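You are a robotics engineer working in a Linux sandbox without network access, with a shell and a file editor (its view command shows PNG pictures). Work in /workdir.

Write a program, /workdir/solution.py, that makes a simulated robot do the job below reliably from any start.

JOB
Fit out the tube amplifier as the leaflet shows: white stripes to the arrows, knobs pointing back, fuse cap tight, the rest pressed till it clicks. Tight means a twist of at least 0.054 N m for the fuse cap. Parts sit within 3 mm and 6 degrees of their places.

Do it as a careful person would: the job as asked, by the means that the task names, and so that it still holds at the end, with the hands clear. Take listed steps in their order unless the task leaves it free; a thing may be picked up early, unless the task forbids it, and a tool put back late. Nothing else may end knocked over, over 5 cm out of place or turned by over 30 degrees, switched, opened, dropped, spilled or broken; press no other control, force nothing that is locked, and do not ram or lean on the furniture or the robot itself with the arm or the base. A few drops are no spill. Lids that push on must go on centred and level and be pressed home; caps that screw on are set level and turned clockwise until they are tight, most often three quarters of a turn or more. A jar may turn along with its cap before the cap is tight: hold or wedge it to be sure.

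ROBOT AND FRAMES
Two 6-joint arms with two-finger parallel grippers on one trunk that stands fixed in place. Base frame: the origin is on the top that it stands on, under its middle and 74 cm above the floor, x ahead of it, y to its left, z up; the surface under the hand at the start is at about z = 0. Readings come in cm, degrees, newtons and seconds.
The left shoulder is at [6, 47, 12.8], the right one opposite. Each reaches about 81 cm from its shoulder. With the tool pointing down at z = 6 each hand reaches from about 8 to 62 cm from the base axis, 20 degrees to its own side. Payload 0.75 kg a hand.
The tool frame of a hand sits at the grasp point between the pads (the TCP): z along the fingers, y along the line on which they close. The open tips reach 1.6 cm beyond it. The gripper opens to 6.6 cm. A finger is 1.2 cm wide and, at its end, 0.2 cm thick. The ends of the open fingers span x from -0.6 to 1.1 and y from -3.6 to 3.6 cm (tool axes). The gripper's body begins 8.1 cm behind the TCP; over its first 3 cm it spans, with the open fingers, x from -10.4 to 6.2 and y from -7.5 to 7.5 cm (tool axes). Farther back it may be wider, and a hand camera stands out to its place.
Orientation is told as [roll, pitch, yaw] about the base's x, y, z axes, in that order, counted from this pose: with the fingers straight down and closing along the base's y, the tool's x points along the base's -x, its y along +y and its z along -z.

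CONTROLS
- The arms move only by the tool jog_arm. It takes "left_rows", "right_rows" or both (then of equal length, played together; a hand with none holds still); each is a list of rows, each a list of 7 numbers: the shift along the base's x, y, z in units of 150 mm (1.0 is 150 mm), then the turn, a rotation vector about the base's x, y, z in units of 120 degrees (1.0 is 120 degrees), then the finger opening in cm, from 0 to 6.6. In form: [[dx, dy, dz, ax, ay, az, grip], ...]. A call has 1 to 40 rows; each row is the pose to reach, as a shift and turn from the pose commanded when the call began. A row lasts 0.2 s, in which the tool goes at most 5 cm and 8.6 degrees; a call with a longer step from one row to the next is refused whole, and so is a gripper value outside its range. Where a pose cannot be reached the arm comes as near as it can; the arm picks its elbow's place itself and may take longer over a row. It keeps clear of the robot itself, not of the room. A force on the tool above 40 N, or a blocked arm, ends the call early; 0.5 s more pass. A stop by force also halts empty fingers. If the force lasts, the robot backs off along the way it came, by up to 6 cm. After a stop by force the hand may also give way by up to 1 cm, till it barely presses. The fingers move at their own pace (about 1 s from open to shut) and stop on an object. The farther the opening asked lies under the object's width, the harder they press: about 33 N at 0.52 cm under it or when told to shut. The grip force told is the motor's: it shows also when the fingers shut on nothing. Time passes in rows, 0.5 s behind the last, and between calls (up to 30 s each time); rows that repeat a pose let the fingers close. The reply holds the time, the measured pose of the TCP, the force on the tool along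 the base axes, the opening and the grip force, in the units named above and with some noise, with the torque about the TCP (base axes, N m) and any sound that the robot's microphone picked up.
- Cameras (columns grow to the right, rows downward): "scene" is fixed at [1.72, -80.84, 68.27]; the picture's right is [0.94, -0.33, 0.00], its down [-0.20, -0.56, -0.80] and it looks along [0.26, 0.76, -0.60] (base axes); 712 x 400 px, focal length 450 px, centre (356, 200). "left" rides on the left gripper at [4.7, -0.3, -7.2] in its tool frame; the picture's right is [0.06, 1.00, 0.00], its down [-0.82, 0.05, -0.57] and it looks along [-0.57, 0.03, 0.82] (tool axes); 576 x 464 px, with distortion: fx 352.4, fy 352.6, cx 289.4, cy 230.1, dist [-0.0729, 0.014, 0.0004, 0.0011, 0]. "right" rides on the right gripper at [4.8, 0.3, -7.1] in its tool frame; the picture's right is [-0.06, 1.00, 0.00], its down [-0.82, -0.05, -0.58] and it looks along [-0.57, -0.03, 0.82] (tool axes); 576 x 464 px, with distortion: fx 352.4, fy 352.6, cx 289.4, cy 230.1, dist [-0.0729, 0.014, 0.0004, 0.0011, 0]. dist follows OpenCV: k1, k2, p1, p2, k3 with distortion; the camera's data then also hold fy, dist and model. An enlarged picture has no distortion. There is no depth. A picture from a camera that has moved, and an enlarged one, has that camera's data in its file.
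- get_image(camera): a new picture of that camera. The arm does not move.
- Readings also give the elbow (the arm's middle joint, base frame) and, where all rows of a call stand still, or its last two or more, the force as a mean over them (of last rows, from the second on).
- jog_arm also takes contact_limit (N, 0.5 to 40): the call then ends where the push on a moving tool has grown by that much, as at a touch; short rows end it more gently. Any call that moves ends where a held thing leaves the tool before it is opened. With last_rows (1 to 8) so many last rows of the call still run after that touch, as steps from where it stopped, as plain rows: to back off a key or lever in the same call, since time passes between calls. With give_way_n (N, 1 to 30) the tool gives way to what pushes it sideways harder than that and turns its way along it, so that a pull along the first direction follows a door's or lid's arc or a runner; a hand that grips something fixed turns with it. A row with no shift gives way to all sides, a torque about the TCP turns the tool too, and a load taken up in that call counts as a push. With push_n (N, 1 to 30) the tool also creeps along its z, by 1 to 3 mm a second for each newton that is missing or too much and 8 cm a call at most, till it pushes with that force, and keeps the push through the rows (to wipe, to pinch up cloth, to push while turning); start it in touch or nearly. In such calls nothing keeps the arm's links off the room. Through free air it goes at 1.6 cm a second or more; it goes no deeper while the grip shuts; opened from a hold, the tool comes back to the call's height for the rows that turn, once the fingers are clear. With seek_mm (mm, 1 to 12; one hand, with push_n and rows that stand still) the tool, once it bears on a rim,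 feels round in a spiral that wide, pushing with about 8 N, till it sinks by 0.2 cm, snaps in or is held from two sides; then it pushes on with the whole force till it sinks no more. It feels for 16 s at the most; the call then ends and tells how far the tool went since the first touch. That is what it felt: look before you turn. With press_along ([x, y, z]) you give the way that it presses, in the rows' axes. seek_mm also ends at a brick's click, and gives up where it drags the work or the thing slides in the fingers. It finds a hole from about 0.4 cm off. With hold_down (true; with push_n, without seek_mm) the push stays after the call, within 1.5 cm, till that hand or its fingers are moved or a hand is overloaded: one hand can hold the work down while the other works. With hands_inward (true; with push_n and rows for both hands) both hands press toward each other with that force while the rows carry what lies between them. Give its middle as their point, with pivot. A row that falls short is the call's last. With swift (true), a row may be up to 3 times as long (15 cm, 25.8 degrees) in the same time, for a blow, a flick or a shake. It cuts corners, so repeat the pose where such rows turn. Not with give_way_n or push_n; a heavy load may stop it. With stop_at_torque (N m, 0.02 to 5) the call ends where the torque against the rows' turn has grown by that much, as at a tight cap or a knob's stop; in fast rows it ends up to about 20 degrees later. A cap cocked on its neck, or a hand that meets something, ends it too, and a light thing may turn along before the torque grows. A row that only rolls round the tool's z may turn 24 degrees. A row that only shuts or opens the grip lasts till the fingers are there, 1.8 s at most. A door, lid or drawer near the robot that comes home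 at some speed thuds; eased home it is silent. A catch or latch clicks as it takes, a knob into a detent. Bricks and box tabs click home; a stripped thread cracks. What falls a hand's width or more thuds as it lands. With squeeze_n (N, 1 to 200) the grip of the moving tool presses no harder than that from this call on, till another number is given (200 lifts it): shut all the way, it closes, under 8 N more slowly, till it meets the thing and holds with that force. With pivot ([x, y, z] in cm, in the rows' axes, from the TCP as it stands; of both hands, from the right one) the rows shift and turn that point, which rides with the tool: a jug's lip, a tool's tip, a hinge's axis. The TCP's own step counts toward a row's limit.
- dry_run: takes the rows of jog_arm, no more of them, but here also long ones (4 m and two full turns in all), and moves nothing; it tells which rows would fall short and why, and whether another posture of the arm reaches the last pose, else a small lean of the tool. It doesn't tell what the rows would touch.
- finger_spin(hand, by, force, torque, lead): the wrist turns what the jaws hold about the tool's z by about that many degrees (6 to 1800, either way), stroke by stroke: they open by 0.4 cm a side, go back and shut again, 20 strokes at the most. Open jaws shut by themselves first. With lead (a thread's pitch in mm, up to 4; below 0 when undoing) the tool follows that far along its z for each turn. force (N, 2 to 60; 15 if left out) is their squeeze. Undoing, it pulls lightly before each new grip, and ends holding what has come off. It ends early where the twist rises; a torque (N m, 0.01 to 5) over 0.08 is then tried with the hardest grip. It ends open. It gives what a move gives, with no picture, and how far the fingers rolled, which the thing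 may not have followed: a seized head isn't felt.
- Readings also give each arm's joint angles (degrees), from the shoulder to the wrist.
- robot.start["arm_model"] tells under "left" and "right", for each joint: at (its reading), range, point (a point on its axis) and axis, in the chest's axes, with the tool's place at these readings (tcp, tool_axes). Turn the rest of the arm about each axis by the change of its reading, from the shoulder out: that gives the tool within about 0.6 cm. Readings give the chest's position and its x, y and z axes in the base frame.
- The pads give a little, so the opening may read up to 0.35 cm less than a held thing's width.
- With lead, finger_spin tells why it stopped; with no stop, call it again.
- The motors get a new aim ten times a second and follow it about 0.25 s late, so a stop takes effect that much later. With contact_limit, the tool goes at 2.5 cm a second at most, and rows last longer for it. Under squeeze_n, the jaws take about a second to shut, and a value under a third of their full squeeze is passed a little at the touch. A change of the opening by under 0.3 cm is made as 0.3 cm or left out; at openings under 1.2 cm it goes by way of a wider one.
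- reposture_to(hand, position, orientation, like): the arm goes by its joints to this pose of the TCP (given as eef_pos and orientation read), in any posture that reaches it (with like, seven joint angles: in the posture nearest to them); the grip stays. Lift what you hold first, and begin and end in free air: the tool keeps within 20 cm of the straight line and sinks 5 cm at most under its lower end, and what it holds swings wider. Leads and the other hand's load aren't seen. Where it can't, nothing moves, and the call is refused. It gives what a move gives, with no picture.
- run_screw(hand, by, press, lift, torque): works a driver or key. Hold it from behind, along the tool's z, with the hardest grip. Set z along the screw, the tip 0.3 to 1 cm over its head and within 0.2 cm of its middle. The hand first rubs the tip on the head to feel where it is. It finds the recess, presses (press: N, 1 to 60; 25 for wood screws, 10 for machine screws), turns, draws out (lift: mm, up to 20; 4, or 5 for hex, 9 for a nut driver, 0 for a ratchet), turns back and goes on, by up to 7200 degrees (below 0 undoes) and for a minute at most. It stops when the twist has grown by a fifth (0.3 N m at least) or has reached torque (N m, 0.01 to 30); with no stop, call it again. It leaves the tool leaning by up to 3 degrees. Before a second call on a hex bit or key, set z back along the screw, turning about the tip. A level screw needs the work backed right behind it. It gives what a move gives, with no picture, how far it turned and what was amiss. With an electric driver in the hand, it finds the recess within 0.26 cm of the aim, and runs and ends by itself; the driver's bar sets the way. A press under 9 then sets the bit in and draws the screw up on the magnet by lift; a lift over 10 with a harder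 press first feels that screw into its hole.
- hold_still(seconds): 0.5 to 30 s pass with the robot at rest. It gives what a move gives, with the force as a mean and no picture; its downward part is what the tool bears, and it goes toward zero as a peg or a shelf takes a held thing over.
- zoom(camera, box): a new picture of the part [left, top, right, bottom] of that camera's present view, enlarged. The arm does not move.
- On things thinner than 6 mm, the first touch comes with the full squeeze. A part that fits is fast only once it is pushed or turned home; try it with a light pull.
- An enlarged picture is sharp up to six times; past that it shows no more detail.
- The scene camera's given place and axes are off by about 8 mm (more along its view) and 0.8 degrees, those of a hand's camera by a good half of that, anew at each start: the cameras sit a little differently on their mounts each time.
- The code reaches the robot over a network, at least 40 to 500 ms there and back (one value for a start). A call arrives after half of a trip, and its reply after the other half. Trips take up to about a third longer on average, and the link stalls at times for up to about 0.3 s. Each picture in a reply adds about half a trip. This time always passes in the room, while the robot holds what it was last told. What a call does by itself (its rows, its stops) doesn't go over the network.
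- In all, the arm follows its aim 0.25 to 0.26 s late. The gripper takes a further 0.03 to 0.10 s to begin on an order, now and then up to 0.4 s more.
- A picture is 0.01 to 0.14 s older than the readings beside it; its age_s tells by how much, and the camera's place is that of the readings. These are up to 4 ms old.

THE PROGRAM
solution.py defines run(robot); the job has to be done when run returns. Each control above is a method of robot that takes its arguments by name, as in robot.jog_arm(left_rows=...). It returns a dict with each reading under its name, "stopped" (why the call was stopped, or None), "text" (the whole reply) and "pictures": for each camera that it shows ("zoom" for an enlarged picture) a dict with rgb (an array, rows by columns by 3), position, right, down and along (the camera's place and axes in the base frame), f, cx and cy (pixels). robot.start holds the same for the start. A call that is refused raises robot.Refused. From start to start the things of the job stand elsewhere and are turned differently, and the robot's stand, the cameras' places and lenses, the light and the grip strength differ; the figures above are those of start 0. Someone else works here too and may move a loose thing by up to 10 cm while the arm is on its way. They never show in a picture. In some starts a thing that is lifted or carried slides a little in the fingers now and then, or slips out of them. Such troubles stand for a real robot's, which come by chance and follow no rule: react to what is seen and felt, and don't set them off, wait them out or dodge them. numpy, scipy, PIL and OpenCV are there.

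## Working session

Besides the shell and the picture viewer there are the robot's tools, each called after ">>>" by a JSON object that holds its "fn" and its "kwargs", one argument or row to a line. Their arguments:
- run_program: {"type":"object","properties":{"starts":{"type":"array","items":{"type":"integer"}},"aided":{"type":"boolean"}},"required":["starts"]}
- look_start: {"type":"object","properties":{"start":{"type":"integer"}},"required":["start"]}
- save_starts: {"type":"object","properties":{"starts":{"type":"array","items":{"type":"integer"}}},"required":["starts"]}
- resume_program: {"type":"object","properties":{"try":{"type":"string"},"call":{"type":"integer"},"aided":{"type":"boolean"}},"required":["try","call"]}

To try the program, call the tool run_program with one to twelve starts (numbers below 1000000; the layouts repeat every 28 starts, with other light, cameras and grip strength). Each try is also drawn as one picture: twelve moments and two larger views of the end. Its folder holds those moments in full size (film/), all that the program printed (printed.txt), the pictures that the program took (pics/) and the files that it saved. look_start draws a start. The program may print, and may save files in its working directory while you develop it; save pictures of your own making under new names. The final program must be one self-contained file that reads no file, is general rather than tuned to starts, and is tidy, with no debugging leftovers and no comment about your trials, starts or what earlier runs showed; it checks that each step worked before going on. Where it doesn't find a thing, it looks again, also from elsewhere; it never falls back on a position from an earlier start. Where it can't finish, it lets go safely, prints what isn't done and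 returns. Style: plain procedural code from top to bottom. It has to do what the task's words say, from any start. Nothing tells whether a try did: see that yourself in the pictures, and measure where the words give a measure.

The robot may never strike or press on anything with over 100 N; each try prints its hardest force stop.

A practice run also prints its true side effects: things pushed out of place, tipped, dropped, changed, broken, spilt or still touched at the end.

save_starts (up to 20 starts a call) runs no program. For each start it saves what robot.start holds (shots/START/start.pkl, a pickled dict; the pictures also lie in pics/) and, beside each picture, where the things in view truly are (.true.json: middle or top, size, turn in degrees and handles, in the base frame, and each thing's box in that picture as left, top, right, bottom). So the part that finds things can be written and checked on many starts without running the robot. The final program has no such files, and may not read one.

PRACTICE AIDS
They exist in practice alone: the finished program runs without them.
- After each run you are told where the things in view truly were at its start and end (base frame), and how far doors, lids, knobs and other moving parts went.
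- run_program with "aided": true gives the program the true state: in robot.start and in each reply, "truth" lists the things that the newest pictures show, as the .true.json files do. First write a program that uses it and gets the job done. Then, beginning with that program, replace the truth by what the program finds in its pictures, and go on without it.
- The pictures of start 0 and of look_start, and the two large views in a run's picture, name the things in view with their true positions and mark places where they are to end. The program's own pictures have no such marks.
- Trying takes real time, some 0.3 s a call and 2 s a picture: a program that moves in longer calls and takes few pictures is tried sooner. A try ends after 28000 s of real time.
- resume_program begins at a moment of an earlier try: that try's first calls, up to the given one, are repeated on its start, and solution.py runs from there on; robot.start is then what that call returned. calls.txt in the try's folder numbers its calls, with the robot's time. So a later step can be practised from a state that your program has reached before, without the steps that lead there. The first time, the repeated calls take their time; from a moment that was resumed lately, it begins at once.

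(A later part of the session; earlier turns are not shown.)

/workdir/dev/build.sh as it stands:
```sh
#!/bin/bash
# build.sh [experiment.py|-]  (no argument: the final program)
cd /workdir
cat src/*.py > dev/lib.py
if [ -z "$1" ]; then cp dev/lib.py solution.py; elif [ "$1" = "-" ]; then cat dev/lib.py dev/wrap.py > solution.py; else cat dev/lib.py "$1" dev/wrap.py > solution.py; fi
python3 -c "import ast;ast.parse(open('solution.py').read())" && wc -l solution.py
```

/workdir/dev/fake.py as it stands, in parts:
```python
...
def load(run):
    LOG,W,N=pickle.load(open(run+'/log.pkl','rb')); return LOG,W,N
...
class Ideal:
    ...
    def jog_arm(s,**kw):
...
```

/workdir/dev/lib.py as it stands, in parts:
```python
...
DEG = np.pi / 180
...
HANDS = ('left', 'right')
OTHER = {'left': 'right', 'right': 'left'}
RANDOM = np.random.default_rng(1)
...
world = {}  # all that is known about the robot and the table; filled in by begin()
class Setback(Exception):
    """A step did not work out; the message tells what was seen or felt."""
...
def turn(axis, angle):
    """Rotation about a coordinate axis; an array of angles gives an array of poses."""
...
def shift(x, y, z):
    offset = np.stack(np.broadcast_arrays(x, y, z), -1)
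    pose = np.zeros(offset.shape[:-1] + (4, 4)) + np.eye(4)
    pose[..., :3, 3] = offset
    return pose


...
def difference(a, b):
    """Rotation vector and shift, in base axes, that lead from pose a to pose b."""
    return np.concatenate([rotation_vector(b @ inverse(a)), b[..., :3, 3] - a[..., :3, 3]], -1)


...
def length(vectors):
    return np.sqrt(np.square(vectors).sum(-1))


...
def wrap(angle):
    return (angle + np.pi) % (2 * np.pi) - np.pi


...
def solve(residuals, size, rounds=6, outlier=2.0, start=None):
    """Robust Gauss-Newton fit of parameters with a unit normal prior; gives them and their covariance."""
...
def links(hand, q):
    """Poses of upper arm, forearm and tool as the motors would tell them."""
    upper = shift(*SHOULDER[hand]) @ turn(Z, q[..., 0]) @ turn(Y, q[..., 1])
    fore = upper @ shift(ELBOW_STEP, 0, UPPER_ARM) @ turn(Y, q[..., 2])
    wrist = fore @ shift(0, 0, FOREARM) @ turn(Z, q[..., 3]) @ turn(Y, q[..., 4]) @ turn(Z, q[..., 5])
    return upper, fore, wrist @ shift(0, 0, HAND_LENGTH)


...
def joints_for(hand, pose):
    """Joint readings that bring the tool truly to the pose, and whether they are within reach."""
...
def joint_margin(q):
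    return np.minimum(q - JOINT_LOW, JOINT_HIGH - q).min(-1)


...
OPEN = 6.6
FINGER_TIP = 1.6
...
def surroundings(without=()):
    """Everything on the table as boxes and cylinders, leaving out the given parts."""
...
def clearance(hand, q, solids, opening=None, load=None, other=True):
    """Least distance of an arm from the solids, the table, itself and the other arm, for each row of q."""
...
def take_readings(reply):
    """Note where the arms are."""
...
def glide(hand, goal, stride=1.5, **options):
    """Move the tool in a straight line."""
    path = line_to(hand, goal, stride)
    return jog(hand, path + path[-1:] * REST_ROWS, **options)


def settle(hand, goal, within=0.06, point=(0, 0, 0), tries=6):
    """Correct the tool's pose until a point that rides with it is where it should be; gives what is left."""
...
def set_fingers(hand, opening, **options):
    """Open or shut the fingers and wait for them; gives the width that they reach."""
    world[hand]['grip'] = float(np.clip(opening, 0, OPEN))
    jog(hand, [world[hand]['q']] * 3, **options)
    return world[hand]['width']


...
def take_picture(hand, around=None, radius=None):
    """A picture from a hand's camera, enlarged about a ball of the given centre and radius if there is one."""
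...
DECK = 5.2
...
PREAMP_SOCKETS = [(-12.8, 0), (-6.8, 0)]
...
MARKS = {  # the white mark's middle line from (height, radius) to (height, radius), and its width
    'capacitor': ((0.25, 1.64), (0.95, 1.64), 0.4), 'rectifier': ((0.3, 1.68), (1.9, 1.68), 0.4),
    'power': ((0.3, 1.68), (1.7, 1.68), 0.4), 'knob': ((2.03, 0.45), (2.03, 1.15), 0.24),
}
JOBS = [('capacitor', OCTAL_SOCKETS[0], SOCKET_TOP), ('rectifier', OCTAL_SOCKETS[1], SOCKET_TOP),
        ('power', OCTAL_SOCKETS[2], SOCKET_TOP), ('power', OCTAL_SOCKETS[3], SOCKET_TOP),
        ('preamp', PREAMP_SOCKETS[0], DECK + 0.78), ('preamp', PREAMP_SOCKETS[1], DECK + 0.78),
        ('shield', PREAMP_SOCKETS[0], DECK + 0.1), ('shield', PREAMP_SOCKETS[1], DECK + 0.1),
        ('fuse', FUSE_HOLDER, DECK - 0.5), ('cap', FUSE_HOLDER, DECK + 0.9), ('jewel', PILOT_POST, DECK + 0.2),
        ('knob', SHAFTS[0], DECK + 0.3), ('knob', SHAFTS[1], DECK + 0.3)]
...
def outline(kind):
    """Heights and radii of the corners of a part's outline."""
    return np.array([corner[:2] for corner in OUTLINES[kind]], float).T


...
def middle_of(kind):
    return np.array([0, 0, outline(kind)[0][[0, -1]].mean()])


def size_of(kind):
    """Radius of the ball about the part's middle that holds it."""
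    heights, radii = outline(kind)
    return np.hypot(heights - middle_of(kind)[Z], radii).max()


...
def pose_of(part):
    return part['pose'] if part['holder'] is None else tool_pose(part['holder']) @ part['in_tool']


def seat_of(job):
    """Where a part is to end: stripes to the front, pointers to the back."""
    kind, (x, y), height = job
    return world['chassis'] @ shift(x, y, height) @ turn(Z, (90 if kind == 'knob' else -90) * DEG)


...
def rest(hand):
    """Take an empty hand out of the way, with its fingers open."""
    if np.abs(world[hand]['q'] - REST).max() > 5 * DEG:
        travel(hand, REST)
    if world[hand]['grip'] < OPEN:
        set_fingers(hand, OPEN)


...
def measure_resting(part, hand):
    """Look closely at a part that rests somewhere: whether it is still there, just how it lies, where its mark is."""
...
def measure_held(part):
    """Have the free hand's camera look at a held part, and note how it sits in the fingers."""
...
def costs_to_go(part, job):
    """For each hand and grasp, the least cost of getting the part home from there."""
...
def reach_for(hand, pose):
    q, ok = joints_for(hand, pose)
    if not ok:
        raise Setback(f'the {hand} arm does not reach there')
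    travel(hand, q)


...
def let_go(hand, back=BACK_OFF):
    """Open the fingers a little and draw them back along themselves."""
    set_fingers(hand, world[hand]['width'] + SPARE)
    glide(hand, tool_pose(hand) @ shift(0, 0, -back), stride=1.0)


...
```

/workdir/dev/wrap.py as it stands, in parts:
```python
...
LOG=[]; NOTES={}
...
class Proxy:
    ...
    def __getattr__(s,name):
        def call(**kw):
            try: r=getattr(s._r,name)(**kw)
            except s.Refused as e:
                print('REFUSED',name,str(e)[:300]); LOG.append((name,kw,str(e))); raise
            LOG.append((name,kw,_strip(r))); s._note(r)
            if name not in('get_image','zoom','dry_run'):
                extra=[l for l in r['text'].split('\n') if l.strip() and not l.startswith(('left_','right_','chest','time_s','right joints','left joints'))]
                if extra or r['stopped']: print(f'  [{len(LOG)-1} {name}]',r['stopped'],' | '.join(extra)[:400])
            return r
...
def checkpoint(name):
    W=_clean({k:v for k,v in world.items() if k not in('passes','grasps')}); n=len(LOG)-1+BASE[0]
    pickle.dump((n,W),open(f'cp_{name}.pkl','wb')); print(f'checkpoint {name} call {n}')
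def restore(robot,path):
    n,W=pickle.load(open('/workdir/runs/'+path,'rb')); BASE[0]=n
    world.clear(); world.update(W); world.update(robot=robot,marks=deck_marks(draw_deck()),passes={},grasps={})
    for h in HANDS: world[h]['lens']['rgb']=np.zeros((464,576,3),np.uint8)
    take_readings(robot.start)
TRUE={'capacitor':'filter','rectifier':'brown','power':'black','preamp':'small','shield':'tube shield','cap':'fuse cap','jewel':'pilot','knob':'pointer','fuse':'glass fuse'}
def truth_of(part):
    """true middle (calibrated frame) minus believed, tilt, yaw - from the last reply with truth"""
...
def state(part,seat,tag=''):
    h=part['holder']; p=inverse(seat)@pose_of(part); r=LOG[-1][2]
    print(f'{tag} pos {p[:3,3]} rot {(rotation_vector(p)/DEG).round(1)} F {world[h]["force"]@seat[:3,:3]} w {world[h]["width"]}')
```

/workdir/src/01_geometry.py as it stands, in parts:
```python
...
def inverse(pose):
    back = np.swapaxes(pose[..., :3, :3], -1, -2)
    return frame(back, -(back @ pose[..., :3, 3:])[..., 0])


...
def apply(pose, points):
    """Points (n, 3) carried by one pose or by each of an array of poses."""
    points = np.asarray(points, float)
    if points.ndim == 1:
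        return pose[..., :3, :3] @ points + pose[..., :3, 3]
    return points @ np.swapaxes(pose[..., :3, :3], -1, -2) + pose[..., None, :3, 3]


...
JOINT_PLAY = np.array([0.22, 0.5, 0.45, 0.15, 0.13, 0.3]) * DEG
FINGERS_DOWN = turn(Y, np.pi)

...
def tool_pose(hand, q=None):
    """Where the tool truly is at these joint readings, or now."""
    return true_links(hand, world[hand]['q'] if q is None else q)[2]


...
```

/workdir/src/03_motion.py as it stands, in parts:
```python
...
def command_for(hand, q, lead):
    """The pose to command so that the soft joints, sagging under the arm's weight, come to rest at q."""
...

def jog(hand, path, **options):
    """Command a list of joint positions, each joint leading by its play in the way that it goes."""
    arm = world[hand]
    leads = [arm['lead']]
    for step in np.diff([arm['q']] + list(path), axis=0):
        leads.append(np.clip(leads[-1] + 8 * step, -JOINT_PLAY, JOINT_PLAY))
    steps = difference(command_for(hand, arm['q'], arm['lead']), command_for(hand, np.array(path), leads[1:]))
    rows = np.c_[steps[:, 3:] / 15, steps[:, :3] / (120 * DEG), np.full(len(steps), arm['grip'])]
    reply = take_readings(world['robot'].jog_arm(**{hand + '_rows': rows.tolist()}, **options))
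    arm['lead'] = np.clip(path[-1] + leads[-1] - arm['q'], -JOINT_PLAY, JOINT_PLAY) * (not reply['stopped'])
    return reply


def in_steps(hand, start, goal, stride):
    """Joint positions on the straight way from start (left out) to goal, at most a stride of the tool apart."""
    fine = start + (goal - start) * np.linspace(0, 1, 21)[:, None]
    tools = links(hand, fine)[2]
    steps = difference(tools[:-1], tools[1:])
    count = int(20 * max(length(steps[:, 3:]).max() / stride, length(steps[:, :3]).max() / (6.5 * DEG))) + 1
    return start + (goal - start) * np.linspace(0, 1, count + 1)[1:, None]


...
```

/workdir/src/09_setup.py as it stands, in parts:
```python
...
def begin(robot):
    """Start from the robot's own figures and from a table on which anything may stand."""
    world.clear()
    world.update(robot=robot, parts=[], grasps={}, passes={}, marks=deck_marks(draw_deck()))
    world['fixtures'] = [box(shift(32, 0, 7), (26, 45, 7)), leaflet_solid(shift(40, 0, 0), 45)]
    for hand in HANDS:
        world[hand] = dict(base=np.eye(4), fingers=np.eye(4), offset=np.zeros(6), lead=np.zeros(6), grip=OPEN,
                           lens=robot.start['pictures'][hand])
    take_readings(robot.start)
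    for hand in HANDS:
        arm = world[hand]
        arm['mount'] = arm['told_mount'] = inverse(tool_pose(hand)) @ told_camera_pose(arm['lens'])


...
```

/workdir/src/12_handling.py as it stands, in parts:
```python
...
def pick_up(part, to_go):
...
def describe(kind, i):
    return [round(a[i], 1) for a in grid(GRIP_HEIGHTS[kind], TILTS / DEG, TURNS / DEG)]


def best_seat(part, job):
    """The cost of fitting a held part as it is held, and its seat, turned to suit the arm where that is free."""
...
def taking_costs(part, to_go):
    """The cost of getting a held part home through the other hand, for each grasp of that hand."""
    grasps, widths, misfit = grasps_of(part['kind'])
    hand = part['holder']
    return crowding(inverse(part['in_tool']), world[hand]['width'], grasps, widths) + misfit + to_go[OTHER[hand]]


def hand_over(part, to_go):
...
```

View /workdir/view/a.png

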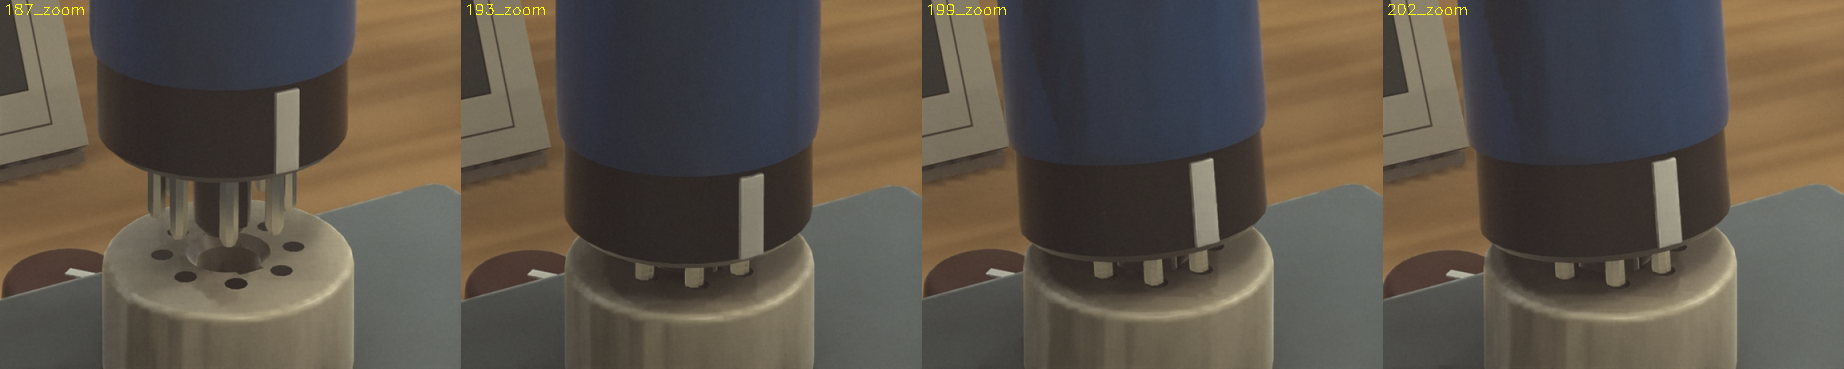

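```bash
cd /workdir && cat > dev/t32.py <<'E'
from fake import *
L,W,N=load('/workdir/runs/017_start0'); world.update(W); h='right'
for hh in HANDS: world[hh].update(base=np.eye(4),fingers=np.eye(4),offset=np.zeros(6))
def jac(q):
    T=links(h,q)[2]; return np.array([difference(T,links(h,q+1e-5*e)[2]) for e in np.eye(6)]).T/1e-5
prev=None
for name,kw,r in L:
    if name not in('start','jog_arm'): continue
    take_readings(r); q=world[h]['q']; Wr=np.r_[np.array(r[h+'_ft_torque']),np.array(r[h+'_force'])/100]; tau=jac(q).T@Wr
    if prev is not None:
        row=np.array(kw[h+'_rows'][-1]); dc=np.linalg.solve(jac(q),np.r_[row[3:6]*120*DEG,row[:3]*15])
        print('dcmd-dq',(dc-(q-prev[0]))/DEG,'dtau',tau-prev[1],'F',r[h+'_force'],r[h+'_ft_torque'],kw.get('push_n',''))
    prev=q,tau
print(q/DEG); print(L[-3][2]['text'])
E
cd dev && OMP_NUM_THREADS=1 python3 t32.py
```

```text
dcmd-dq [ 0.49 -0.65 -0.28 -0.23  0.46 -0.66] dtau [-0.53 -0.07 -1.39 -0.19 -0.89  0.1 ] F [2.9, 2.3, 0.5] [-0.01, 0.03, -0.07] 
dcmd-dq [ 0.03 -0.15 -0.61  0.08 -0.14  0.26] dtau [ 0.14 -0.06  0.77  0.04  0.6  -0.02] F [0.7, 0.4, 0.6] [-0.05, 0.02, -0.05] 
dcmd-dq [-0.04 -0.08  0.52 -0.14 -0.33  0.51] dtau [-0.08  0.    0.03 -0.05 -0.04 -0.09] F [0.9, 0.0, 0.4] [0.04, 0.01, 0.04] 
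dcmd-dq [-0.23  0.05  0.39  0.34 -0.01 -0.23] dtau [ 0.25  0.41 -0.29  0.06 -0.34 -0.  ] F [1.9, 2.0, -0.3] [-0.06, 0.03, 0.04] 
dcmd-dq [-0.05  0.42 -0.02  0.09  0.21 -0.52] dtau [-0.04 -0.04 -0.2  -0.01 -0.16  0.09] F [2.2, 2.5, -0.3] [-0.06, -0.04, -0.05] 
dcmd-dq [-0.14  0.62 -0.14 -0.12 -0.05  0.23] dtau [-0.14 -0.24  1.   -0.    0.8  -0.05] F [-0.3, -0.9, 0.0] [0.02, -0.01, 0.0] 
dcmd-dq [-0.01 -0.03 -0.31 -0.01  0.18  0.32] dtau [ 0.1  -0.01 -0.22  0.03 -0.08 -0.06] F [0.2, -0.2, 0.3] [-0.03, 0.08, 0.06] 
dcmd-dq [ 0.03  0.21  0.43  0.01 -0.09 -0.43] dtau [-0.13 -0.14 -0.25  0.01 -0.19  0.08] F [0.6, 0.0, 0.4] [0.07, 0.03, -0.01] 
dcmd-dq [ 0.18  0.25 -0.19 -0.08  0.2  -0.12] dtau [ 0.29 -1.47 -1.35  0.08 -0.11  0.02] F [0.7, 1.3, 4.4] [-0.03, 0.07, -0.04] 
dcmd-dq [-0.2   0.12  0.42  0.23 -0.41  0.06] dtau [-0.35 -0.73  0.23 -0.22  0.55 -0.03] F [-0.4, -1.3, 6.2] [-0.06, 0.06, -0.01] 
dcmd-dq [ 0.21  0.08  0.4  -0.17 -0.35  0.53] dtau [ 0.03 -1.41 -0.92 -0.09  0.15 -0.03] F [-0.6, -1.5, 10.0] [-0.17, 0.08, 0.02] 
dcmd-dq [ 0.34  0.56  0.12 -0.15  0.02 -0.05] dtau [-0.02 -2.03 -1.48 -0.05  0.11 -0.02] F [-0.5, -1.5, 15.5] [-0.27, 0.2, 0.03] 
dcmd-dq [-0.01  0.01 -0.02  0.    0.   -0.02] dtau [ 0.04  1.62  0.96  0.06 -0.45  0.03] F [-0.3, -1.1, 10.5] [0.0, -0.06, 0.02] 8
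dcmd-dq [-0.02  0.03 -0.06  0.07  0.1  -0.05] dtau [-0.18 -2.36 -1.6  -0.13  0.32 -0.01] F [-0.1, -1.5, 17.2] [-0.22, 0.15, 0.01] 15
dcmd-dq [ 0.2   0.06 -0.54  0.45  1.9  -0.08] dtau [-0.78 -3.49 -2.23 -0.49  0.18 -0.02] F [0.5, -3.7, 25.9] [-0.28, 0.19, 0.02] 25
dcmd-dq [ 0.34  0.03 -0.41  0.3   1.1   0.01] dtau [-0.11 -2.82 -1.58 -0.16  0.15 -0.03] F [-0.6, -5.3, 32.5] [-0.21, 0.11, 0.05] 30
dcmd-dq [-0.64 -2.43 -1.64 -0.81  0.52 -0.01] dtau [ 1.36 12.21  7.37  1.   -1.    0.02] F [0.8, 1.1, 1.8] [-0.06, 0.03, 0.04] 
dcmd-dq [-0.08 -0.54 -1.75  0.17  0.64 -0.19] dtau [-0.42  1.12  1.17 -0.14  0.14  0.03] F [0.6, -0.6, -1.3] [0.04, -0.05, 0.02] 
[49.19  9.44 94.21 -2.91 78.73 44.93]
time_s: 390.4
left_eef_pos: [24.45, -14.11, 14.37]
left_orientation: [5.0, -53.3, -37.9]
left_force: [0.0, 0.6, -0.5]
left_mean force: [-0.17, 1.03, 0.21]
left_ft_torque: [-0.01, -0.01, 0.03]
left_width: 6.55
left_grip_force: 0.1
left_joint angles: [84.8, 39.0, 0.0, 62.7, -52.8, 53.6, 72.8]
left_elbow: [8.1, 23.6, 32.4]
right_eef_pos: [32.91, -17.94, 10.68]
right_orientation: [-2.5, -1.4, 4.7]
right_force: [0.8, 1.1, 1.8]
right_mean force: [0.51, -0.39, 5.32]
right_ft_torque: [-0.06, 0.03, 0.04]
right_width: 4.55
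right_grip_force: 0.2
right_joint angles: [48.6, 11.3, 0.0, 99.0, -2.9, 70.4, 44.9]
right_elbow: [13.79, -38.19, 41.01]
right joints allow a turn about the tool's z of: [130.0, -220.0]
chest position: [-0.0, -0.0, 12.79]
chest axes: [[1.0, 0.0, 0.0], [0.0, 1.0, 0.0], [0.0, 0.0, 1.0]]
```

```bash
cd /workdir && cat > dev/e7.py <<'E'
def jac(h,q):
    T=links(h,q)[2]; return np.array([difference(T,links(h,q+1e-5*e)[2]) for e in np.eye(6)]).T/1e-5
def experiment(robot):
    restore(robot,'016_start0/cp_hover.pkl')
    h='left'; rest(h); set_fingers(h,0); D=[]
    for spot,az,tilt in (((14,24),200,40),((12,25),300,50)):
        T=shift(*spot,0)@turn(Z,az*DEG)@turn(Y,np.pi+tilt*DEG)@shift(0,0,-FINGER_TIP)
        if not joints_for(h,T)[1]: T=T@turn(Z,np.pi)
        if not joints_for(h,T)[1]: print('no'); continue
        reach_for(h,shift(0,0,4)@T); glide(h,shift(0,0,0.1)@T); q0=world[h]['q']; print(q0/DEG)
        qc=q0.copy(); J=jac(h,q0); up=J.T@np.r_[np.cross(T[:3,2]*1.6,[0,0,-1]),0,0,-1]/100; print(up)
        for k in range(22):
            F=10+20*np.sin(k/21*np.pi)
            new=q0+up*F/np.array([200,250,200,60,60,30])+RANDOM.normal(0,.35*DEG,6)
            d=difference(links(h,qc)[2],links(h,new)[2]); qc=new
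            r=take_readings(robot.jog_arm(left_rows=[np.r_[d[3:]/15,d[:3]/120/DEG,0].tolist()]*5))
            if r['stopped']: break
            q=world[h]['q']; tau=jac(h,q).T@np.r_[r[h+'_ft_torque'],np.array(r[h+'_force'])/100]
            D.append((tilt,qc-q,tau,q-q0,r[h+'_force']))
        glide(h,shift(0,0,4)@T)
    NOTES['D']=D
    for t in (40,50):
        d=[x for x in D if x[0]==t]
        if not d: continue
        e=np.array([x[1] for x in d]); tau=np.array([x[2] for x in d]); print('Fz',np.array([x[4][2] for x in d]).round())
        for j in range(6):
            c=np.polyfit(e[:,j],tau[:,j],1); print(j,'K',-c[0].round(),'rms',(tau[:,j]-np.polyval(c,e[:,j])).std().round(2),'range',np.ptp(tau[:,j]).round(1))
E
dev/build.sh dev/e7.py
```

```text
1789 solution.py
```

>>> {"fn": "resume_program", "kwargs": {
  "try": "016_start0",
  "call": 144
}}

```text
start 0: the program ran to its end; ended at 402 s after 19 calls; force stops 2, the hardest at 42 N; side effects: amp can is still touched; picture: runs/018_start0/film.png
truly, at the start (base frame, cm): amplifier chassis middle [26.2, -7.9, 5.9], turned -90.0 degrees; filter capacitor middle [3.2, 14.8, 1.8], turned 171.0 degrees; brown-based rectifier tube middle [29.6, 37.3, 2.1], turned -75.0 degrees; black-based power tube middle [44.5, 12.7, 1.6], turned 1.0 degrees; black-based power tube middle [43.8, -3.6, 1.6], turned -173.0 degrees; small preamp tube middle [23.8, 42.3, 1.0], turned 7.0 degrees; small preamp tube middle [42.8, 29.4, 1.0], turned 47.0 degrees; tube shield middle [27.4, -33.0, 1.4], turned 84.0 degrees; tube shield middle [37.3, -44.6, 1.4], turned -74.0 degrees; fuse cap middle [18.7, -37.1, 1.4], turned 50.0 degrees; pilot lamp jewel middle [4.3, -12.3, 0.9], turned 55.0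 degrees; pointer knob middle [41.9, -19.4, 1.0], turned 128.0 degrees; pointer knob middle [17.4, -30.4, 1.0], turned -108.0 degrees; drilled tube block middle [29.0, 24.5, 1.0], turned -90.0 degrees; amplifier leaflet middle [59.9, -2.6, 13.3], turned -89.0 degrees
truly, at the end (base frame, cm): amplifier chassis middle [26.2, -7.9, 5.9], turned -90.0 degrees; filter capacitor middle [33.1, -18.3, 12.1], turned -93.0 degrees; brown-based rectifier tube middle [29.6, 37.3, 2.1], turned -75.0 degrees; black-based power tube middle [44.5, 12.7, 1.6], turned 1.0 degrees; black-based power tube middle [43.8, -3.6, 1.6], turned -173.0 degrees; tube shield middle [27.4, -33.0, 1.4], turned 84.0 degrees; tube shield middle [37.3, -44.6, 1.4], turned -74.0 degrees; fuse cap middle [18.7, -37.1, 1.4], turned 50.0 degrees; pilot lamp jewel middle [4.3, -12.3, 0.9], turned 55.0 degrees; pointer knob middle [41.9, -19.4, 1.0], turned 128.0 degrees; pointer knob middle [17.4, -30.4, 1.0], turned -108.0 degrees; amplifier leaflet middle [59.9, -2.6, 13.3], turned -89.0 degrees
[-101.29   10.53  135.11   38.34   62.39   34.25]
[-0.    0.22  0.1  -0.07 -0.11 -0.  ]
  [13 jog_arm] stopped in row 3 (left hand): the force on the tool passed its limit at 42 N (the readings are from after the stop); the commanded pose is now the measured one stops so far: 1, the hardest at 42 N | stopped in row 3 (left hand): the force on the tool passed its limit at 42 N (the readings are from after the stop); the commanded pose is now the measured one
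  [14 jog_arm] None stops so far: 1, the hardest at 42 N
  [15 jog_arm] None stops so far: 1, the hardest at 42 N
  [16 jog_arm] None stops so far: 1, the hardest at 42 N
  [17 jog_arm] None stops so far: 1, the hardest at 42 N
[-68.69  27.28 110.34  -7.    89.91  -4.9 ]
[ 0.    0.23  0.04  0.02 -0.16  0.  ]
  [18 jog_arm] stopped in row 5 (left hand): the force on the tool passed its limit at 41 N (the readings are from after the stop); the commanded pose is now the measured one stops so far: 2, the hardest at 42 N | stopped in row 5 (left hand): the force on the tool passed its limit at 41 N (the readings are from after the stop); the commanded pose is now the measured one
  [19 jog_arm] None stops so far: 2, the hardest at 42 N
Fz [33. 25. 26. 39.]
0 K 157.0 rms 0.18 range 1.1
1 K 120.0 rms 0.19 range 2.6
2 K 37.0 rms 0.33 range 0.8
3 K 51.0 rms 0.25 range 0.9
4 K 122.0 rms 0.63 range 1.9
5 K 5.0 rms 0.05 range 0.1
calls 20 cpu 0
```

```bash
cd /workdir && python3 - <<'E'
p='dev/wrap.py'; s=open(p).read()
s=s.replace("'left joints'))]","'left joints','stops so far','stopped in'))]")
open(p,'w').write(s)
p='dev/e7.py'; s=open(p).read()
s=s.replace("F=10+20*np.sin(k/21*np.pi)","F=4+14*np.sin(k/21*np.pi)").replace("[200,250,200,60,60,30]","[300,350,300,150,250,50]").replace("RANDOM.normal(0,.35*DEG,6)","RANDOM.uniform(-1,1,6)*DEG*[.4,.2,.3,.5,.25,.8]")
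s=s.replace("(((14,24),200,40),((12,25),300,50))","(((14,24),200,40),((13,20),260,50))")
open(p,'w').write(s)
E
dev/build.sh dev/e7.py
```

```text
1789 solution.py
```

>>> {"fn": "resume_program", "kwargs": {
  "try": "016_start0",
  "call": 144
}}

```text
start 0: the program ran to its end; ended at 465 s after 57 calls; force stops 0; side effects: amp can is still touched; picture: runs/019_start0/film.png
truly, at the start (base frame, cm): amplifier chassis middle [26.2, -7.9, 5.9], turned -90.0 degrees; filter capacitor middle [3.2, 14.8, 1.8], turned 171.0 degrees; brown-based rectifier tube middle [29.6, 37.3, 2.1], turned -75.0 degrees; black-based power tube middle [44.5, 12.7, 1.6], turned 1.0 degrees; black-based power tube middle [43.8, -3.6, 1.6], turned -173.0 degrees; small preamp tube middle [23.8, 42.3, 1.0], turned 7.0 degrees; small preamp tube middle [42.8, 29.4, 1.0], turned 47.0 degrees; tube shield middle [27.4, -33.0, 1.4], turned 84.0 degrees; tube shield middle [37.3, -44.6, 1.4], turned -74.0 degrees; fuse cap middle [18.7, -37.1, 1.4], turned 50.0 degrees; pilot lamp jewel middle [4.3, -12.3, 0.9], turned 55.0 degrees; pointer knob middle [41.9, -19.4, 1.0], turned 128.0 degrees; pointer knob middle [17.4, -30.4, 1.0], turned -108.0 degrees; drilled tube block middle [29.0, 24.5, 1.0], turned -90.0 degrees; amplifier leaflet middle [59.9, -2.6, 13.3], turned -89.0 degrees
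truly, at the end (base frame, cm): amplifier chassis middle [26.2, -7.9, 5.9], turned -90.0 degrees; filter capacitor middle [33.1, -18.3, 12.0], turned -94.0 degrees; brown-based rectifier tube middle [29.6, 37.3, 2.1], turned -75.0 degrees; black-based power tube middle [44.5, 12.7, 1.6], turned 1.0 degrees; black-based power tube middle [43.8, -3.6, 1.6], turned -173.0 degrees; small preamp tube middle [23.8, 42.3, 1.0], turned 7.0 degrees; tube shield middle [27.4, -33.0, 1.4], turned 84.0 degrees; tube shield middle [37.3, -44.6, 1.4], turned -74.0 degrees; fuse cap middle [18.7, -37.1, 1.4], turned 50.0 degrees; pilot lamp jewel middle [4.3, -12.3, 0.9], turned 55.0 degrees; pointer knob middle [41.9, -19.4, 1.0], turned 128.0 degrees; pointer knob middle [17.4, -30.4, 1.0], turned -108.0 degrees; amplifier leaflet middle [59.9, -2.6, 13.3], turned -89.0 degrees
[-101.56   10.84  134.92   38.36   62.79   34.65]
[ 0.    0.21  0.1  -0.07 -0.12 -0.  ]
[-84.71  33.05  99.32  11.2   94.86  12.32]
[ 0.    0.28  0.07 -0.03 -0.16  0.  ]
Fz [21. 21. 18. 22. 24. 22. 28. 25. 25. 27. 28. 27. 29. 24. 27. 27. 28. 23. 23. 22. 22. 21.]
0 K 43.0 rms 0.21 range 1.1
1 K 156.0 rms 0.49 range 2.1
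2 K 204.0 rms 0.42 range 2.8
3 K 50.0 rms 0.18 range 1.0
4 K 73.0 rms 0.27 range 1.4
5 K 8.0 rms 0.04 range 0.2
Fz [23. 24. 24. 26. 28. 28. 28. 29. 30. 26. 28. 30. 31. 31. 30. 29. 25. 27. 24. 25. 21. 24.]
0 K 27.0 rms 0.23 range 1.1
1 K 202.0 rms 0.47 range 4.0
2 K 123.0 rms 0.37 range 1.7
3 K 31.0 rms 0.11 range 0.6
4 K 43.0 rms 0.2 range 1.1
5 K 12.0 rms 0.06 range 0.3
calls 58 cpu 1
```

```bash
cd /workdir && cat > dev/e7.py <<'E'
def jac(h,q):
    T=links(h,q)[2]; return np.array([difference(T,links(h,q+1e-5*e)[2]) for e in np.eye(6)]).T/1e-5
def experiment(robot):
    restore(robot,'016_start0/cp_hover.pkl')
    h='left'; rest(h); set_fingers(h,4.5); D=[]
    spot=world['chassis']@shift(*PREAMP_SOCKETS[0],DECK+.25)
    az=np.arange(0,360,15)*DEG
    Ts=spot@turn(Z,az)@turn(Y,np.pi+10*DEG)@shift(0,0,-FINGER_TIP); q,ok=joints_for(h,Ts)
    c=np.where(ok,clearance(h,q,surroundings()[7:11],4.5)+joint_margin(q),-9); T=Ts[c.argmax()]; print(c.max())
    reach_for(h,shift(0,0,4)@T); glide(h,T); settle(h,T); print(set_fingers(h,0)); q0=world[h]['q']; print(q0/DEG); qc=q0.copy()
    for j,amp in enumerate((3,1.3,1.3,3,3,4)):
        E=[];TT=[]
        for s in (0,.5,1,.5,0,-.5,-1,-.5,0):
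            new=q0+np.eye(6)[j]*amp*DEG*s
            d=difference(links(h,qc)[2],links(h,new)[2]); qc=new
            r=take_readings(robot.jog_arm(left_rows=[np.r_[d[3:]/15,d[:3]/120/DEG,0].tolist()]*5))
            if r['stopped']: return
            q=world[h]['q']; E.append((qc-q)[j]); TT.append((jac(h,q).T@np.r_[r[h+'_ft_torque'],np.array(r[h+'_force'])/100])[j])
        print(j,'K',-np.polyfit(E,TT,1)[0].round(),np.array(E)/DEG,np.array(TT),world[h]['width'])
E
dev/build.sh dev/e7.py
```

```text
1781 solution.py
```

>>> {"fn": "resume_program", "kwargs": {
  "try": "016_start0",
  "call": 144
}}

```text
start 0: the program ran to its end; ended at 482 s after 69 calls; force stops 0; side effects: amp chassis is still touched; amp can is still touched; picture: runs/020_start0/film.png
truly, at the start (base frame, cm): amplifier chassis middle [26.2, -7.9, 5.9], turned -90.0 degrees; filter capacitor middle [3.2, 14.8, 1.8], turned 171.0 degrees; brown-based rectifier tube middle [29.6, 37.3, 2.1], turned -75.0 degrees; black-based power tube middle [44.5, 12.7, 1.6], turned 1.0 degrees; black-based power tube middle [43.8, -3.6, 1.6], turned -173.0 degrees; small preamp tube middle [23.8, 42.3, 1.0], turned 7.0 degrees; small preamp tube middle [42.8, 29.4, 1.0], turned 47.0 degrees; tube shield middle [27.4, -33.0, 1.4], turned 84.0 degrees; tube shield middle [37.3, -44.6, 1.4], turned -74.0 degrees; fuse cap middle [18.7, -37.1, 1.4], turned 50.0 degrees; pilot lamp jewel middle [4.3, -12.3, 0.9], turned 55.0 degrees; pointer knob middle [41.9, -19.4, 1.0], turned 128.0 degrees; pointer knob middle [17.4, -30.4, 1.0], turned -108.0 degrees; drilled tube block middle [29.0, 24.5, 1.0], turned -90.0 degrees; amplifier leaflet middle [59.9, -2.6, 13.3], turned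 -89.0 degrees
truly, at the end (base frame, cm): amplifier chassis middle [26.2, -7.9, 5.9], turned -90.0 degrees; filter capacitor middle [33.1, -18.3, 12.0], turned -94.0 degrees; brown-based rectifier tube middle [29.6, 37.3, 2.1], turned -75.0 degrees; black-based power tube middle [44.5, 12.7, 1.6], turned 1.0 degrees; black-based power tube middle [43.8, -3.6, 1.6], turned -173.0 degrees; small preamp tube middle [23.8, 42.3, 1.0], turned 7.0 degrees; tube shield middle [27.4, -33.0, 1.4], turned 84.0 degrees; tube shield middle [37.3, -44.6, 1.4], turned -74.0 degrees; fuse cap middle [18.7, -37.1, 1.4], turned 50.0 degrees; pilot lamp jewel middle [4.3, -12.3, 0.9], turned 55.0 degrees; pointer knob middle [41.9, -19.4, 1.0], turned 128.0 degrees; pointer knob middle [17.4, -30.4, 1.0], turned -108.0 degrees; amplifier leaflet middle [59.9, -2.6, 13.3], turned -89.0 degrees
0.9504351913832064
2.47
[-69.16  21.23  92.63   9.21  58.42 123.1 ]
0 K 70.0 [ 0.    1.41  2.66  1.17 -0.07 -1.46 -2.71 -1.21  0.14] [-0.81 -1.82 -3.89 -2.01 -0.43  1.45  2.75  1.12 -0.04] 2.47
1 K 122.0 [ 0.15  0.75  1.37  0.72  0.05 -0.64 -1.24 -0.59  0.06] [-0.02 -0.26 -1.32 -0.37 -0.1   2.28  4.39  2.49  0.06] 2.47
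2 K 150.0 [-0.08  0.56  1.07  0.37 -0.35 -0.86 -1.29 -0.63  0.  ] [-1.35 -2.64 -4.01 -2.43 -1.94  0.74  2.44  0.64 -1.22] 2.47
3 K 39.0 [ 0.12  0.86  1.45  0.02 -0.42 -0.71 -1.06  0.28  0.59] [ 0.13 -0.3  -0.84 -0.22  0.42  0.74  0.89  0.1  -0.38] 2.47
4 K 73.0 [ 0.04  1.42  2.38  0.84 -0.55 -1.43 -2.73 -0.9   0.5 ] [-0.99 -2.44 -3.82 -2.66 -0.95  1.06  2.64  0.78 -1.08] 2.47
5 K 22.0 [-0.06  0.65  0.73 -0.57 -0.57 -0.91 -0.57  0.82  0.8 ] [-0.03 -0.25 -0.21  0.28  0.29  0.29  0.3  -0.28 -0.27] 2.47
calls 70 cpu 1
```

```bash
cd /workdir && python3 - <<'E'
p='src/03_motion.py'; s=open(p).read()
old=s[s.index("def jog(hand"):s.index("def in_steps")]
new='''def jog(hand, path, strain=None, **options):
    """Command a list of joint positions, each joint leading by its play in the way that it goes.

    `strain` is how far beyond that the joints are commanded in order to push on something.
    """
    arm = world[hand]
    leads = [arm['lead']]
    for step in np.diff([arm['q']] + list(path), axis=0):
        leads.append(np.clip(leads[-1] + 8 * step, -JOINT_PLAY, JOINT_PLAY))
    beyond = np.array(leads[1:]) + (0 if strain is None else strain)
    steps = difference(command_for(hand, arm['q'], arm['lead'] + arm['strain']), command_for(hand, np.array(path), beyond))
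    rows = np.c_[steps[:, 3:] / 15, steps[:, :3] / (120 * DEG), np.full(len(steps), arm['grip'])]
    reply = take_readings(world['robot'].jog_arm(**{hand + '_rows': rows.tolist()}, **options))
    arm['lead'] = np.clip(path[-1] + leads[-1] - arm['q'], -JOINT_PLAY, JOINT_PLAY) * (not reply['stopped'])
    arm['strain'] = (path[-1] + beyond[-1] - arm['q'] - arm['lead']) * (strain is not None and not reply['stopped'])
    return reply


def strain_for(hand, point, force):
    """How far the soft joints have to be commanded beyond where they are to bear on a point with a force."""
    q, riding = world[hand]['q'], apply(inverse(tool_pose(hand)), point)
    levers = (apply(tool_pose(hand, q + 1e-4 * np.eye(6)), riding) - point) / 1e-4
    return levers @ force / 100 / JOINT_STIFFNESS


'''
s=s.replace(old,new)
open(p,'w').write(s)
p='src/01_geometry.py'; s=open(p).read()
s=s.replace("FINGERS_DOWN =","JOINT_STIFFNESS = np.array([75, 230, 190, 40, 75, 22])  # N m per radian\nFINGERS_DOWN =")
open(p,'w').write(s)
p='src/09_setup.py'; s=open(p).read()
s=s.replace("lead=np.zeros(6), grip=OPEN,\n                           lens","lead=np.zeros(6), strain=np.zeros(6),\n                           grip=OPEN, lens")
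open(p,'w').write(s)
p='dev/wrap.py'; s=open(p).read()
s=s.replace("    take_readings(robot.start)\n","    for h in HANDS: world[h].setdefault('strain',np.zeros(6))\n    take_readings(robot.start)\n")
open(p,'w').write(s)
E
cat > dev/e6.py <<'E'
def experiment(robot):
    restore(robot,'016_start0/cp_hover.pkl')
    part=[p for p in world['parts'] if p['holder']][0]; job=JOBS[0]; hand=part['holder']; seat=seat_of(job); arm=world[hand]
    goal=lambda h: shift(0,0,h)@seat@inverse(part['in_tool'])
    tip=apply(part['in_tool'],(0,0,-1))
    glide(hand,goal(1.6),0.5); print(settle(hand,goal(1.6),0.04,tip)); state(part,seat,'1.6')
    for k in range(22):
        h=(inverse(seat)@pose_of(part))[Z,3]; F=arm['force'][Z]
        st=arm['strain']+strain_for(hand,pose_of(part)[:3,3],np.array([0,0,-3.]))*(F>4)
        r=jog(hand,[joints_for(hand,goal(h-(.08 if F>4 else .25)))[0]]*4,st); state(part,seat,k)
        if 'click' in r['text'] or r['stopped'] or arm['force'][Z]>35: break
    take_picture('left',apply(seat,(0,0,1)),2.5); print(truth_of(part))
    jog(hand,[arm['q']]*4); state(part,seat,'eased')
    let_go(hand)
    take_picture('left',apply(seat,(0,0,1)),2.5)
    print([t for t in LOG[-1][2]['truth'] if 'filter' in t['name']])
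E
dev/build.sh dev/e6.py
```

```text
1792 solution.py
```

>>> {"fn": "resume_program", "kwargs": {
  "try": "016_start0",
  "call": 144,
  "aided": true
}}

```text
start 0: the program ran to its end; ended at 398 s after 29 calls; force stops 1, the hardest at 41 N; side effects: none; picture: runs/021_start0/film.png
truly, at the start (base frame, cm): amplifier chassis middle [26.2, -7.9, 5.9], turned -90.0 degrees; filter capacitor middle [3.2, 14.8, 1.8], turned 171.0 degrees; brown-based rectifier tube middle [29.6, 37.3, 2.1], turned -75.0 degrees; black-based power tube middle [44.5, 12.7, 1.6], turned 1.0 degrees; black-based power tube middle [43.8, -3.6, 1.6], turned -173.0 degrees; small preamp tube middle [23.8, 42.3, 1.0], turned 7.0 degrees; small preamp tube middle [42.8, 29.4, 1.0], turned 47.0 degrees; tube shield middle [27.4, -33.0, 1.4], turned 84.0 degrees; tube shield middle [37.3, -44.6, 1.4], turned -74.0 degrees; fuse cap middle [18.7, -37.1, 1.4], turned 50.0 degrees; pilot lamp jewel middle [4.3, -12.3, 0.9], turned 55.0 degrees; pointer knob middle [41.9, -19.4, 1.0], turned 128.0 degrees; pointer knob middle [17.4, -30.4, 1.0], turned -108.0 degrees; drilled tube block middle [29.0, 24.5, 1.0], turned -90.0 degrees; amplifier leaflet middle [59.9, -2.6, 13.3], turned -89.0 degrees
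truly, at the end (base frame, cm): amplifier chassis middle [26.2, -7.9, 5.9], turned -90.0 degrees; filter capacitor middle [32.9, -18.0, 9.5], turned -90.0 degrees; brown-based rectifier tube middle [29.6, 37.3, 2.1], turned -75.0 degrees; black-based power tube middle [43.8, -3.6, 1.6], turned -173.0 degrees; small preamp tube middle [23.8, 42.3, 1.0], turned 7.0 degrees; tube shield middle [27.4, -33.0, 1.4], turned 84.0 degrees; tube shield middle [37.3, -44.6, 1.4], turned -74.0 degrees; fuse cap middle [18.7, -37.1, 1.4], turned 50.0 degrees; pilot lamp jewel middle [4.3, -12.3, 0.9], turned 55.0 degrees; pointer knob middle [41.9, -19.4, 1.0], turned 128.0 degrees; pointer knob middle [17.4, -30.4, 1.0], turned -108.0 degrees; amplifier leaflet middle [59.9, -2.6, 13.3], turned -89.0 degrees
0.04923077759233354
1.6 pos [-0.01  0.01  1.55] rot [-0.   0.1 -0.1] F [-0.4 -0.2  0.5] w 3.34
0 pos [0.08 0.03 1.29] rot [-0.  -0.1  0.3] F [ 0.4 -0.4  0.8] w 3.34
1 pos [ 0.01 -0.    1.12] rot [-0.   0.1 -0. ] F [ 0.4 -0.3  2. ] w 3.34
2 pos [0.01 0.01 1.02] rot [-0.1  0.1  0.1] F [-0.4 -0.4  4.4] w 3.34
3 pos [ 0.   -0.    0.95] rot [-0. -0. -0.] F [1.6 1.7 5.6] w 3.34
4 pos [-0.01 -0.    0.62] rot [-0. -0.  0.] F [-0.6 -0.4 10.4] w 3.34
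5 pos [-0.01 -0.01  0.55] rot [-0. -0.  0.] F [-0.2 -0.2 15.8] w 3.34
6 pos [-0.01 -0.01  0.5 ] rot [0.1 0.2 0.1] F [-0.9 -1.4 18. ] w 3.34
7 pos [-0.02 -0.    0.4 ] rot [-0.   0.2  0. ] F [-1.1 -1.4 24.9] w 3.34
8 pos [-0.03  0.    0.39] rot [-0.1  0.1  0. ] F [-0.  -0.5 24.9] w 3.34
  [17 jog_arm] None heard: snap
9 pos [-0.01 -0.01  0.01] rot [ 0.  -0.1 -0.1] F [-3.3 -1.4 26.1] w 3.34
10 pos [-0.02 -0.03 -0.01] rot [-0.1 -0.  -0.1] F [-5.2 -4.  30.7] w 3.34
11 pos [-0.03 -0.05 -0.25] rot [-0.1  0.2  0.1] F [-5.8 -5.9 29.9] w 3.34
12 pos [-0.   -0.02 -0.37] rot [-0.   0.1  0.1] F [-4.7 -5.6 32.3] w 3.35
13 pos [ 0.15  0.01 -0.9 ] rot [ 0.1 -0.5 -0. ] F [-5.3 -7.6 34.6] w 3.34
14 pos [ 0.26  0.01 -1.31] rot [ 0.2 -0.4 -0.1] F [-6.6 -8.7 30.4] w 3.34
15 pos [ 1.15  0.11 -2.67] rot [ 0.9 -1.9  0.5] F [-3.1 -9.7 32.4] w 3.09
  [24 jog_arm] stopped in row 3 (right hand): the force on the tool passed its limit at 41 N (the readings are from after the stop); the commanded pose is now the measured one 
16 pos [ 1.62  0.2  -3.34] rot [ 1.4 -2.3  0.9] F [-0.3  0.7 -4.7] w 2.79
(array([1.21, 0.03, 3.45]), 0, -90.0)
eased pos [ 1.63  0.19 -3.33] rot [ 1.4 -2.4  0.9] F [ 0.4 -1.1 -5.6] w 2.79
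[{'name': 'filter capacitor', 'centre': [32.9, -18.0, 9.5], 'size': [3.5, 3.5, 8.3], 'yaw': -90.0, 'tilt': 0, 'foot_top_z': [5.3, 13.6]}]
calls 30 cpu 0
```

```bash
cd /workdir && python3 - <<'E'
import pickle
L,W,N=pickle.load(open('runs/021_start0/log.pkl','rb'))
print({k:v for k,v in L[17][2].items() if not k.startswith(('left','right','chest','truth','text'))}, [k for k in L[17][2] if k.startswith('right')])
E
cat >> dev/wrap.py <<'E'
def dif(a,b): return (difference(a,b)/[DEG,DEG,DEG,1,1,1]).round(2)
E
cat > dev/e8.py <<'E'
RISE={'shield':7.0,'fuse':3.6,'preamp':2.2,'cap':2.5,'jewel':2.2,'knob':2.6}
ENTRY={'shield':5.8,'fuse':2.8,'preamp':1.0,'cap':1.5,'jewel':1.2,'knob':1.6}
def trial(n):
    job=JOBS[n]; kind=job[0]; print('==',n,kind)
    part=[p for p in world['parts'] if p['kind']==kind and not p['fitted']][0]
    h='left' if part['pose'][Y,3]>0 else 'right'; rest(OTHER[h])
    print('  rest fit',round(measure_resting(part,h),2),truth_of(part))
    to_go=costs_to_go(part,job)
    pick_up(part,to_go)
    for _ in range(3):
        cost,seat=best_seat(part,job)
        if cost<taking_costs(part,to_go).min(): break
        hand_over(part,to_go)
    hand=part['holder']; arm=world[hand]; cost,seat=best_seat(part,job)
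    goal=lambda h: shift(0,0,h)@seat@inverse(part['in_tool'])
    reach_for(hand,goal(RISE.get(kind,3)))
    before=pose_of(part)
    print('  held',measure_held(part),dif(before,pose_of(part)),truth_of(part))
    if kind not in MARKS: seat=best_seat(part,job)[1]
    checkpoint(f'hover{n}')
    if kind=='cap': raise Setback('cap')
    tip=apply(part['in_tool'],(0,0,outline(kind)[0][0]))
    glide(hand,goal(ENTRY.get(kind,1.6)),0.5); settle(hand,goal(ENTRY.get(kind,1.6)),0.04,tip); tr=[]; F0=arm['force'][Z]
    for k in range(40):
        p=inverse(seat)@pose_of(part); h=p[Z,3]; F=arm['force'][Z]-F0; tr.append(f'{h:.2f}:{F:.0f}'+('' if length(p[:2,3])<.06 else f'({length(p[:2,3]):.2f})'))
        if k and ('heard' in r['text'] or r['stopped'] or F>(6 if kind=='fuse' else 32) or h<-.8): break
        st=arm['strain']+strain_for(hand,pose_of(part)[:3,3],np.array([0,0,-3.]))*(F>4)
        r=jog(hand,[joints_for(hand,goal(h-(.08 if F>4 else .25)))[0]]*4,st)
    print('  ',' '.join(tr))
    take_picture(OTHER[hand],apply(seat,middle_of(kind)),size_of(kind)+1)
    jog(hand,[arm['q']]*4)
    part.update(holder=None,pose=seat,fitted=True)
    let_go(hand,3)
    take_picture(OTHER[hand],apply(seat,middle_of(kind)),size_of(kind)+1); print('  end',truth_of(part))
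    for hh in HANDS: rest(hh)
def experiment(robot):
    restore(robot,'016_start0/cp_surveyed.pkl')
    for n in (0,1,2,3,4,5,6,7,8,10,11,12,9):
        checkpoint(f'job{n}')
        trial(n)
E
sed -i "s/return \[round(a\[i\], 1\) for a in grid(GRIP_HEIGHTS\[kind\], TILTS \/ DEG, TURNS \/ DEG)\]/return '\/'.join(f'{a[i]:.3g}' for a in grid(GRIP_HEIGHTS[kind], TILTS \/ DEG, TURNS \/ DEG))/" src/12_handling.py
dev/build.sh dev/e8.py
```

```text
{'stopped': None, 'time_s': 382.3, 'heard': 'snap', 'pictures': {}} ['right_eef_pos', 'right_orientation', 'right_force', 'right_mean force', 'right_ft_torque', 'right_width', 'right_grip_force', 'right_joint angles', 'right_elbow', "right joints allow a turn about the tool's z of"]
1817 solution.pysed: -e expression #1, char 189: Unmatched ) or \)
```

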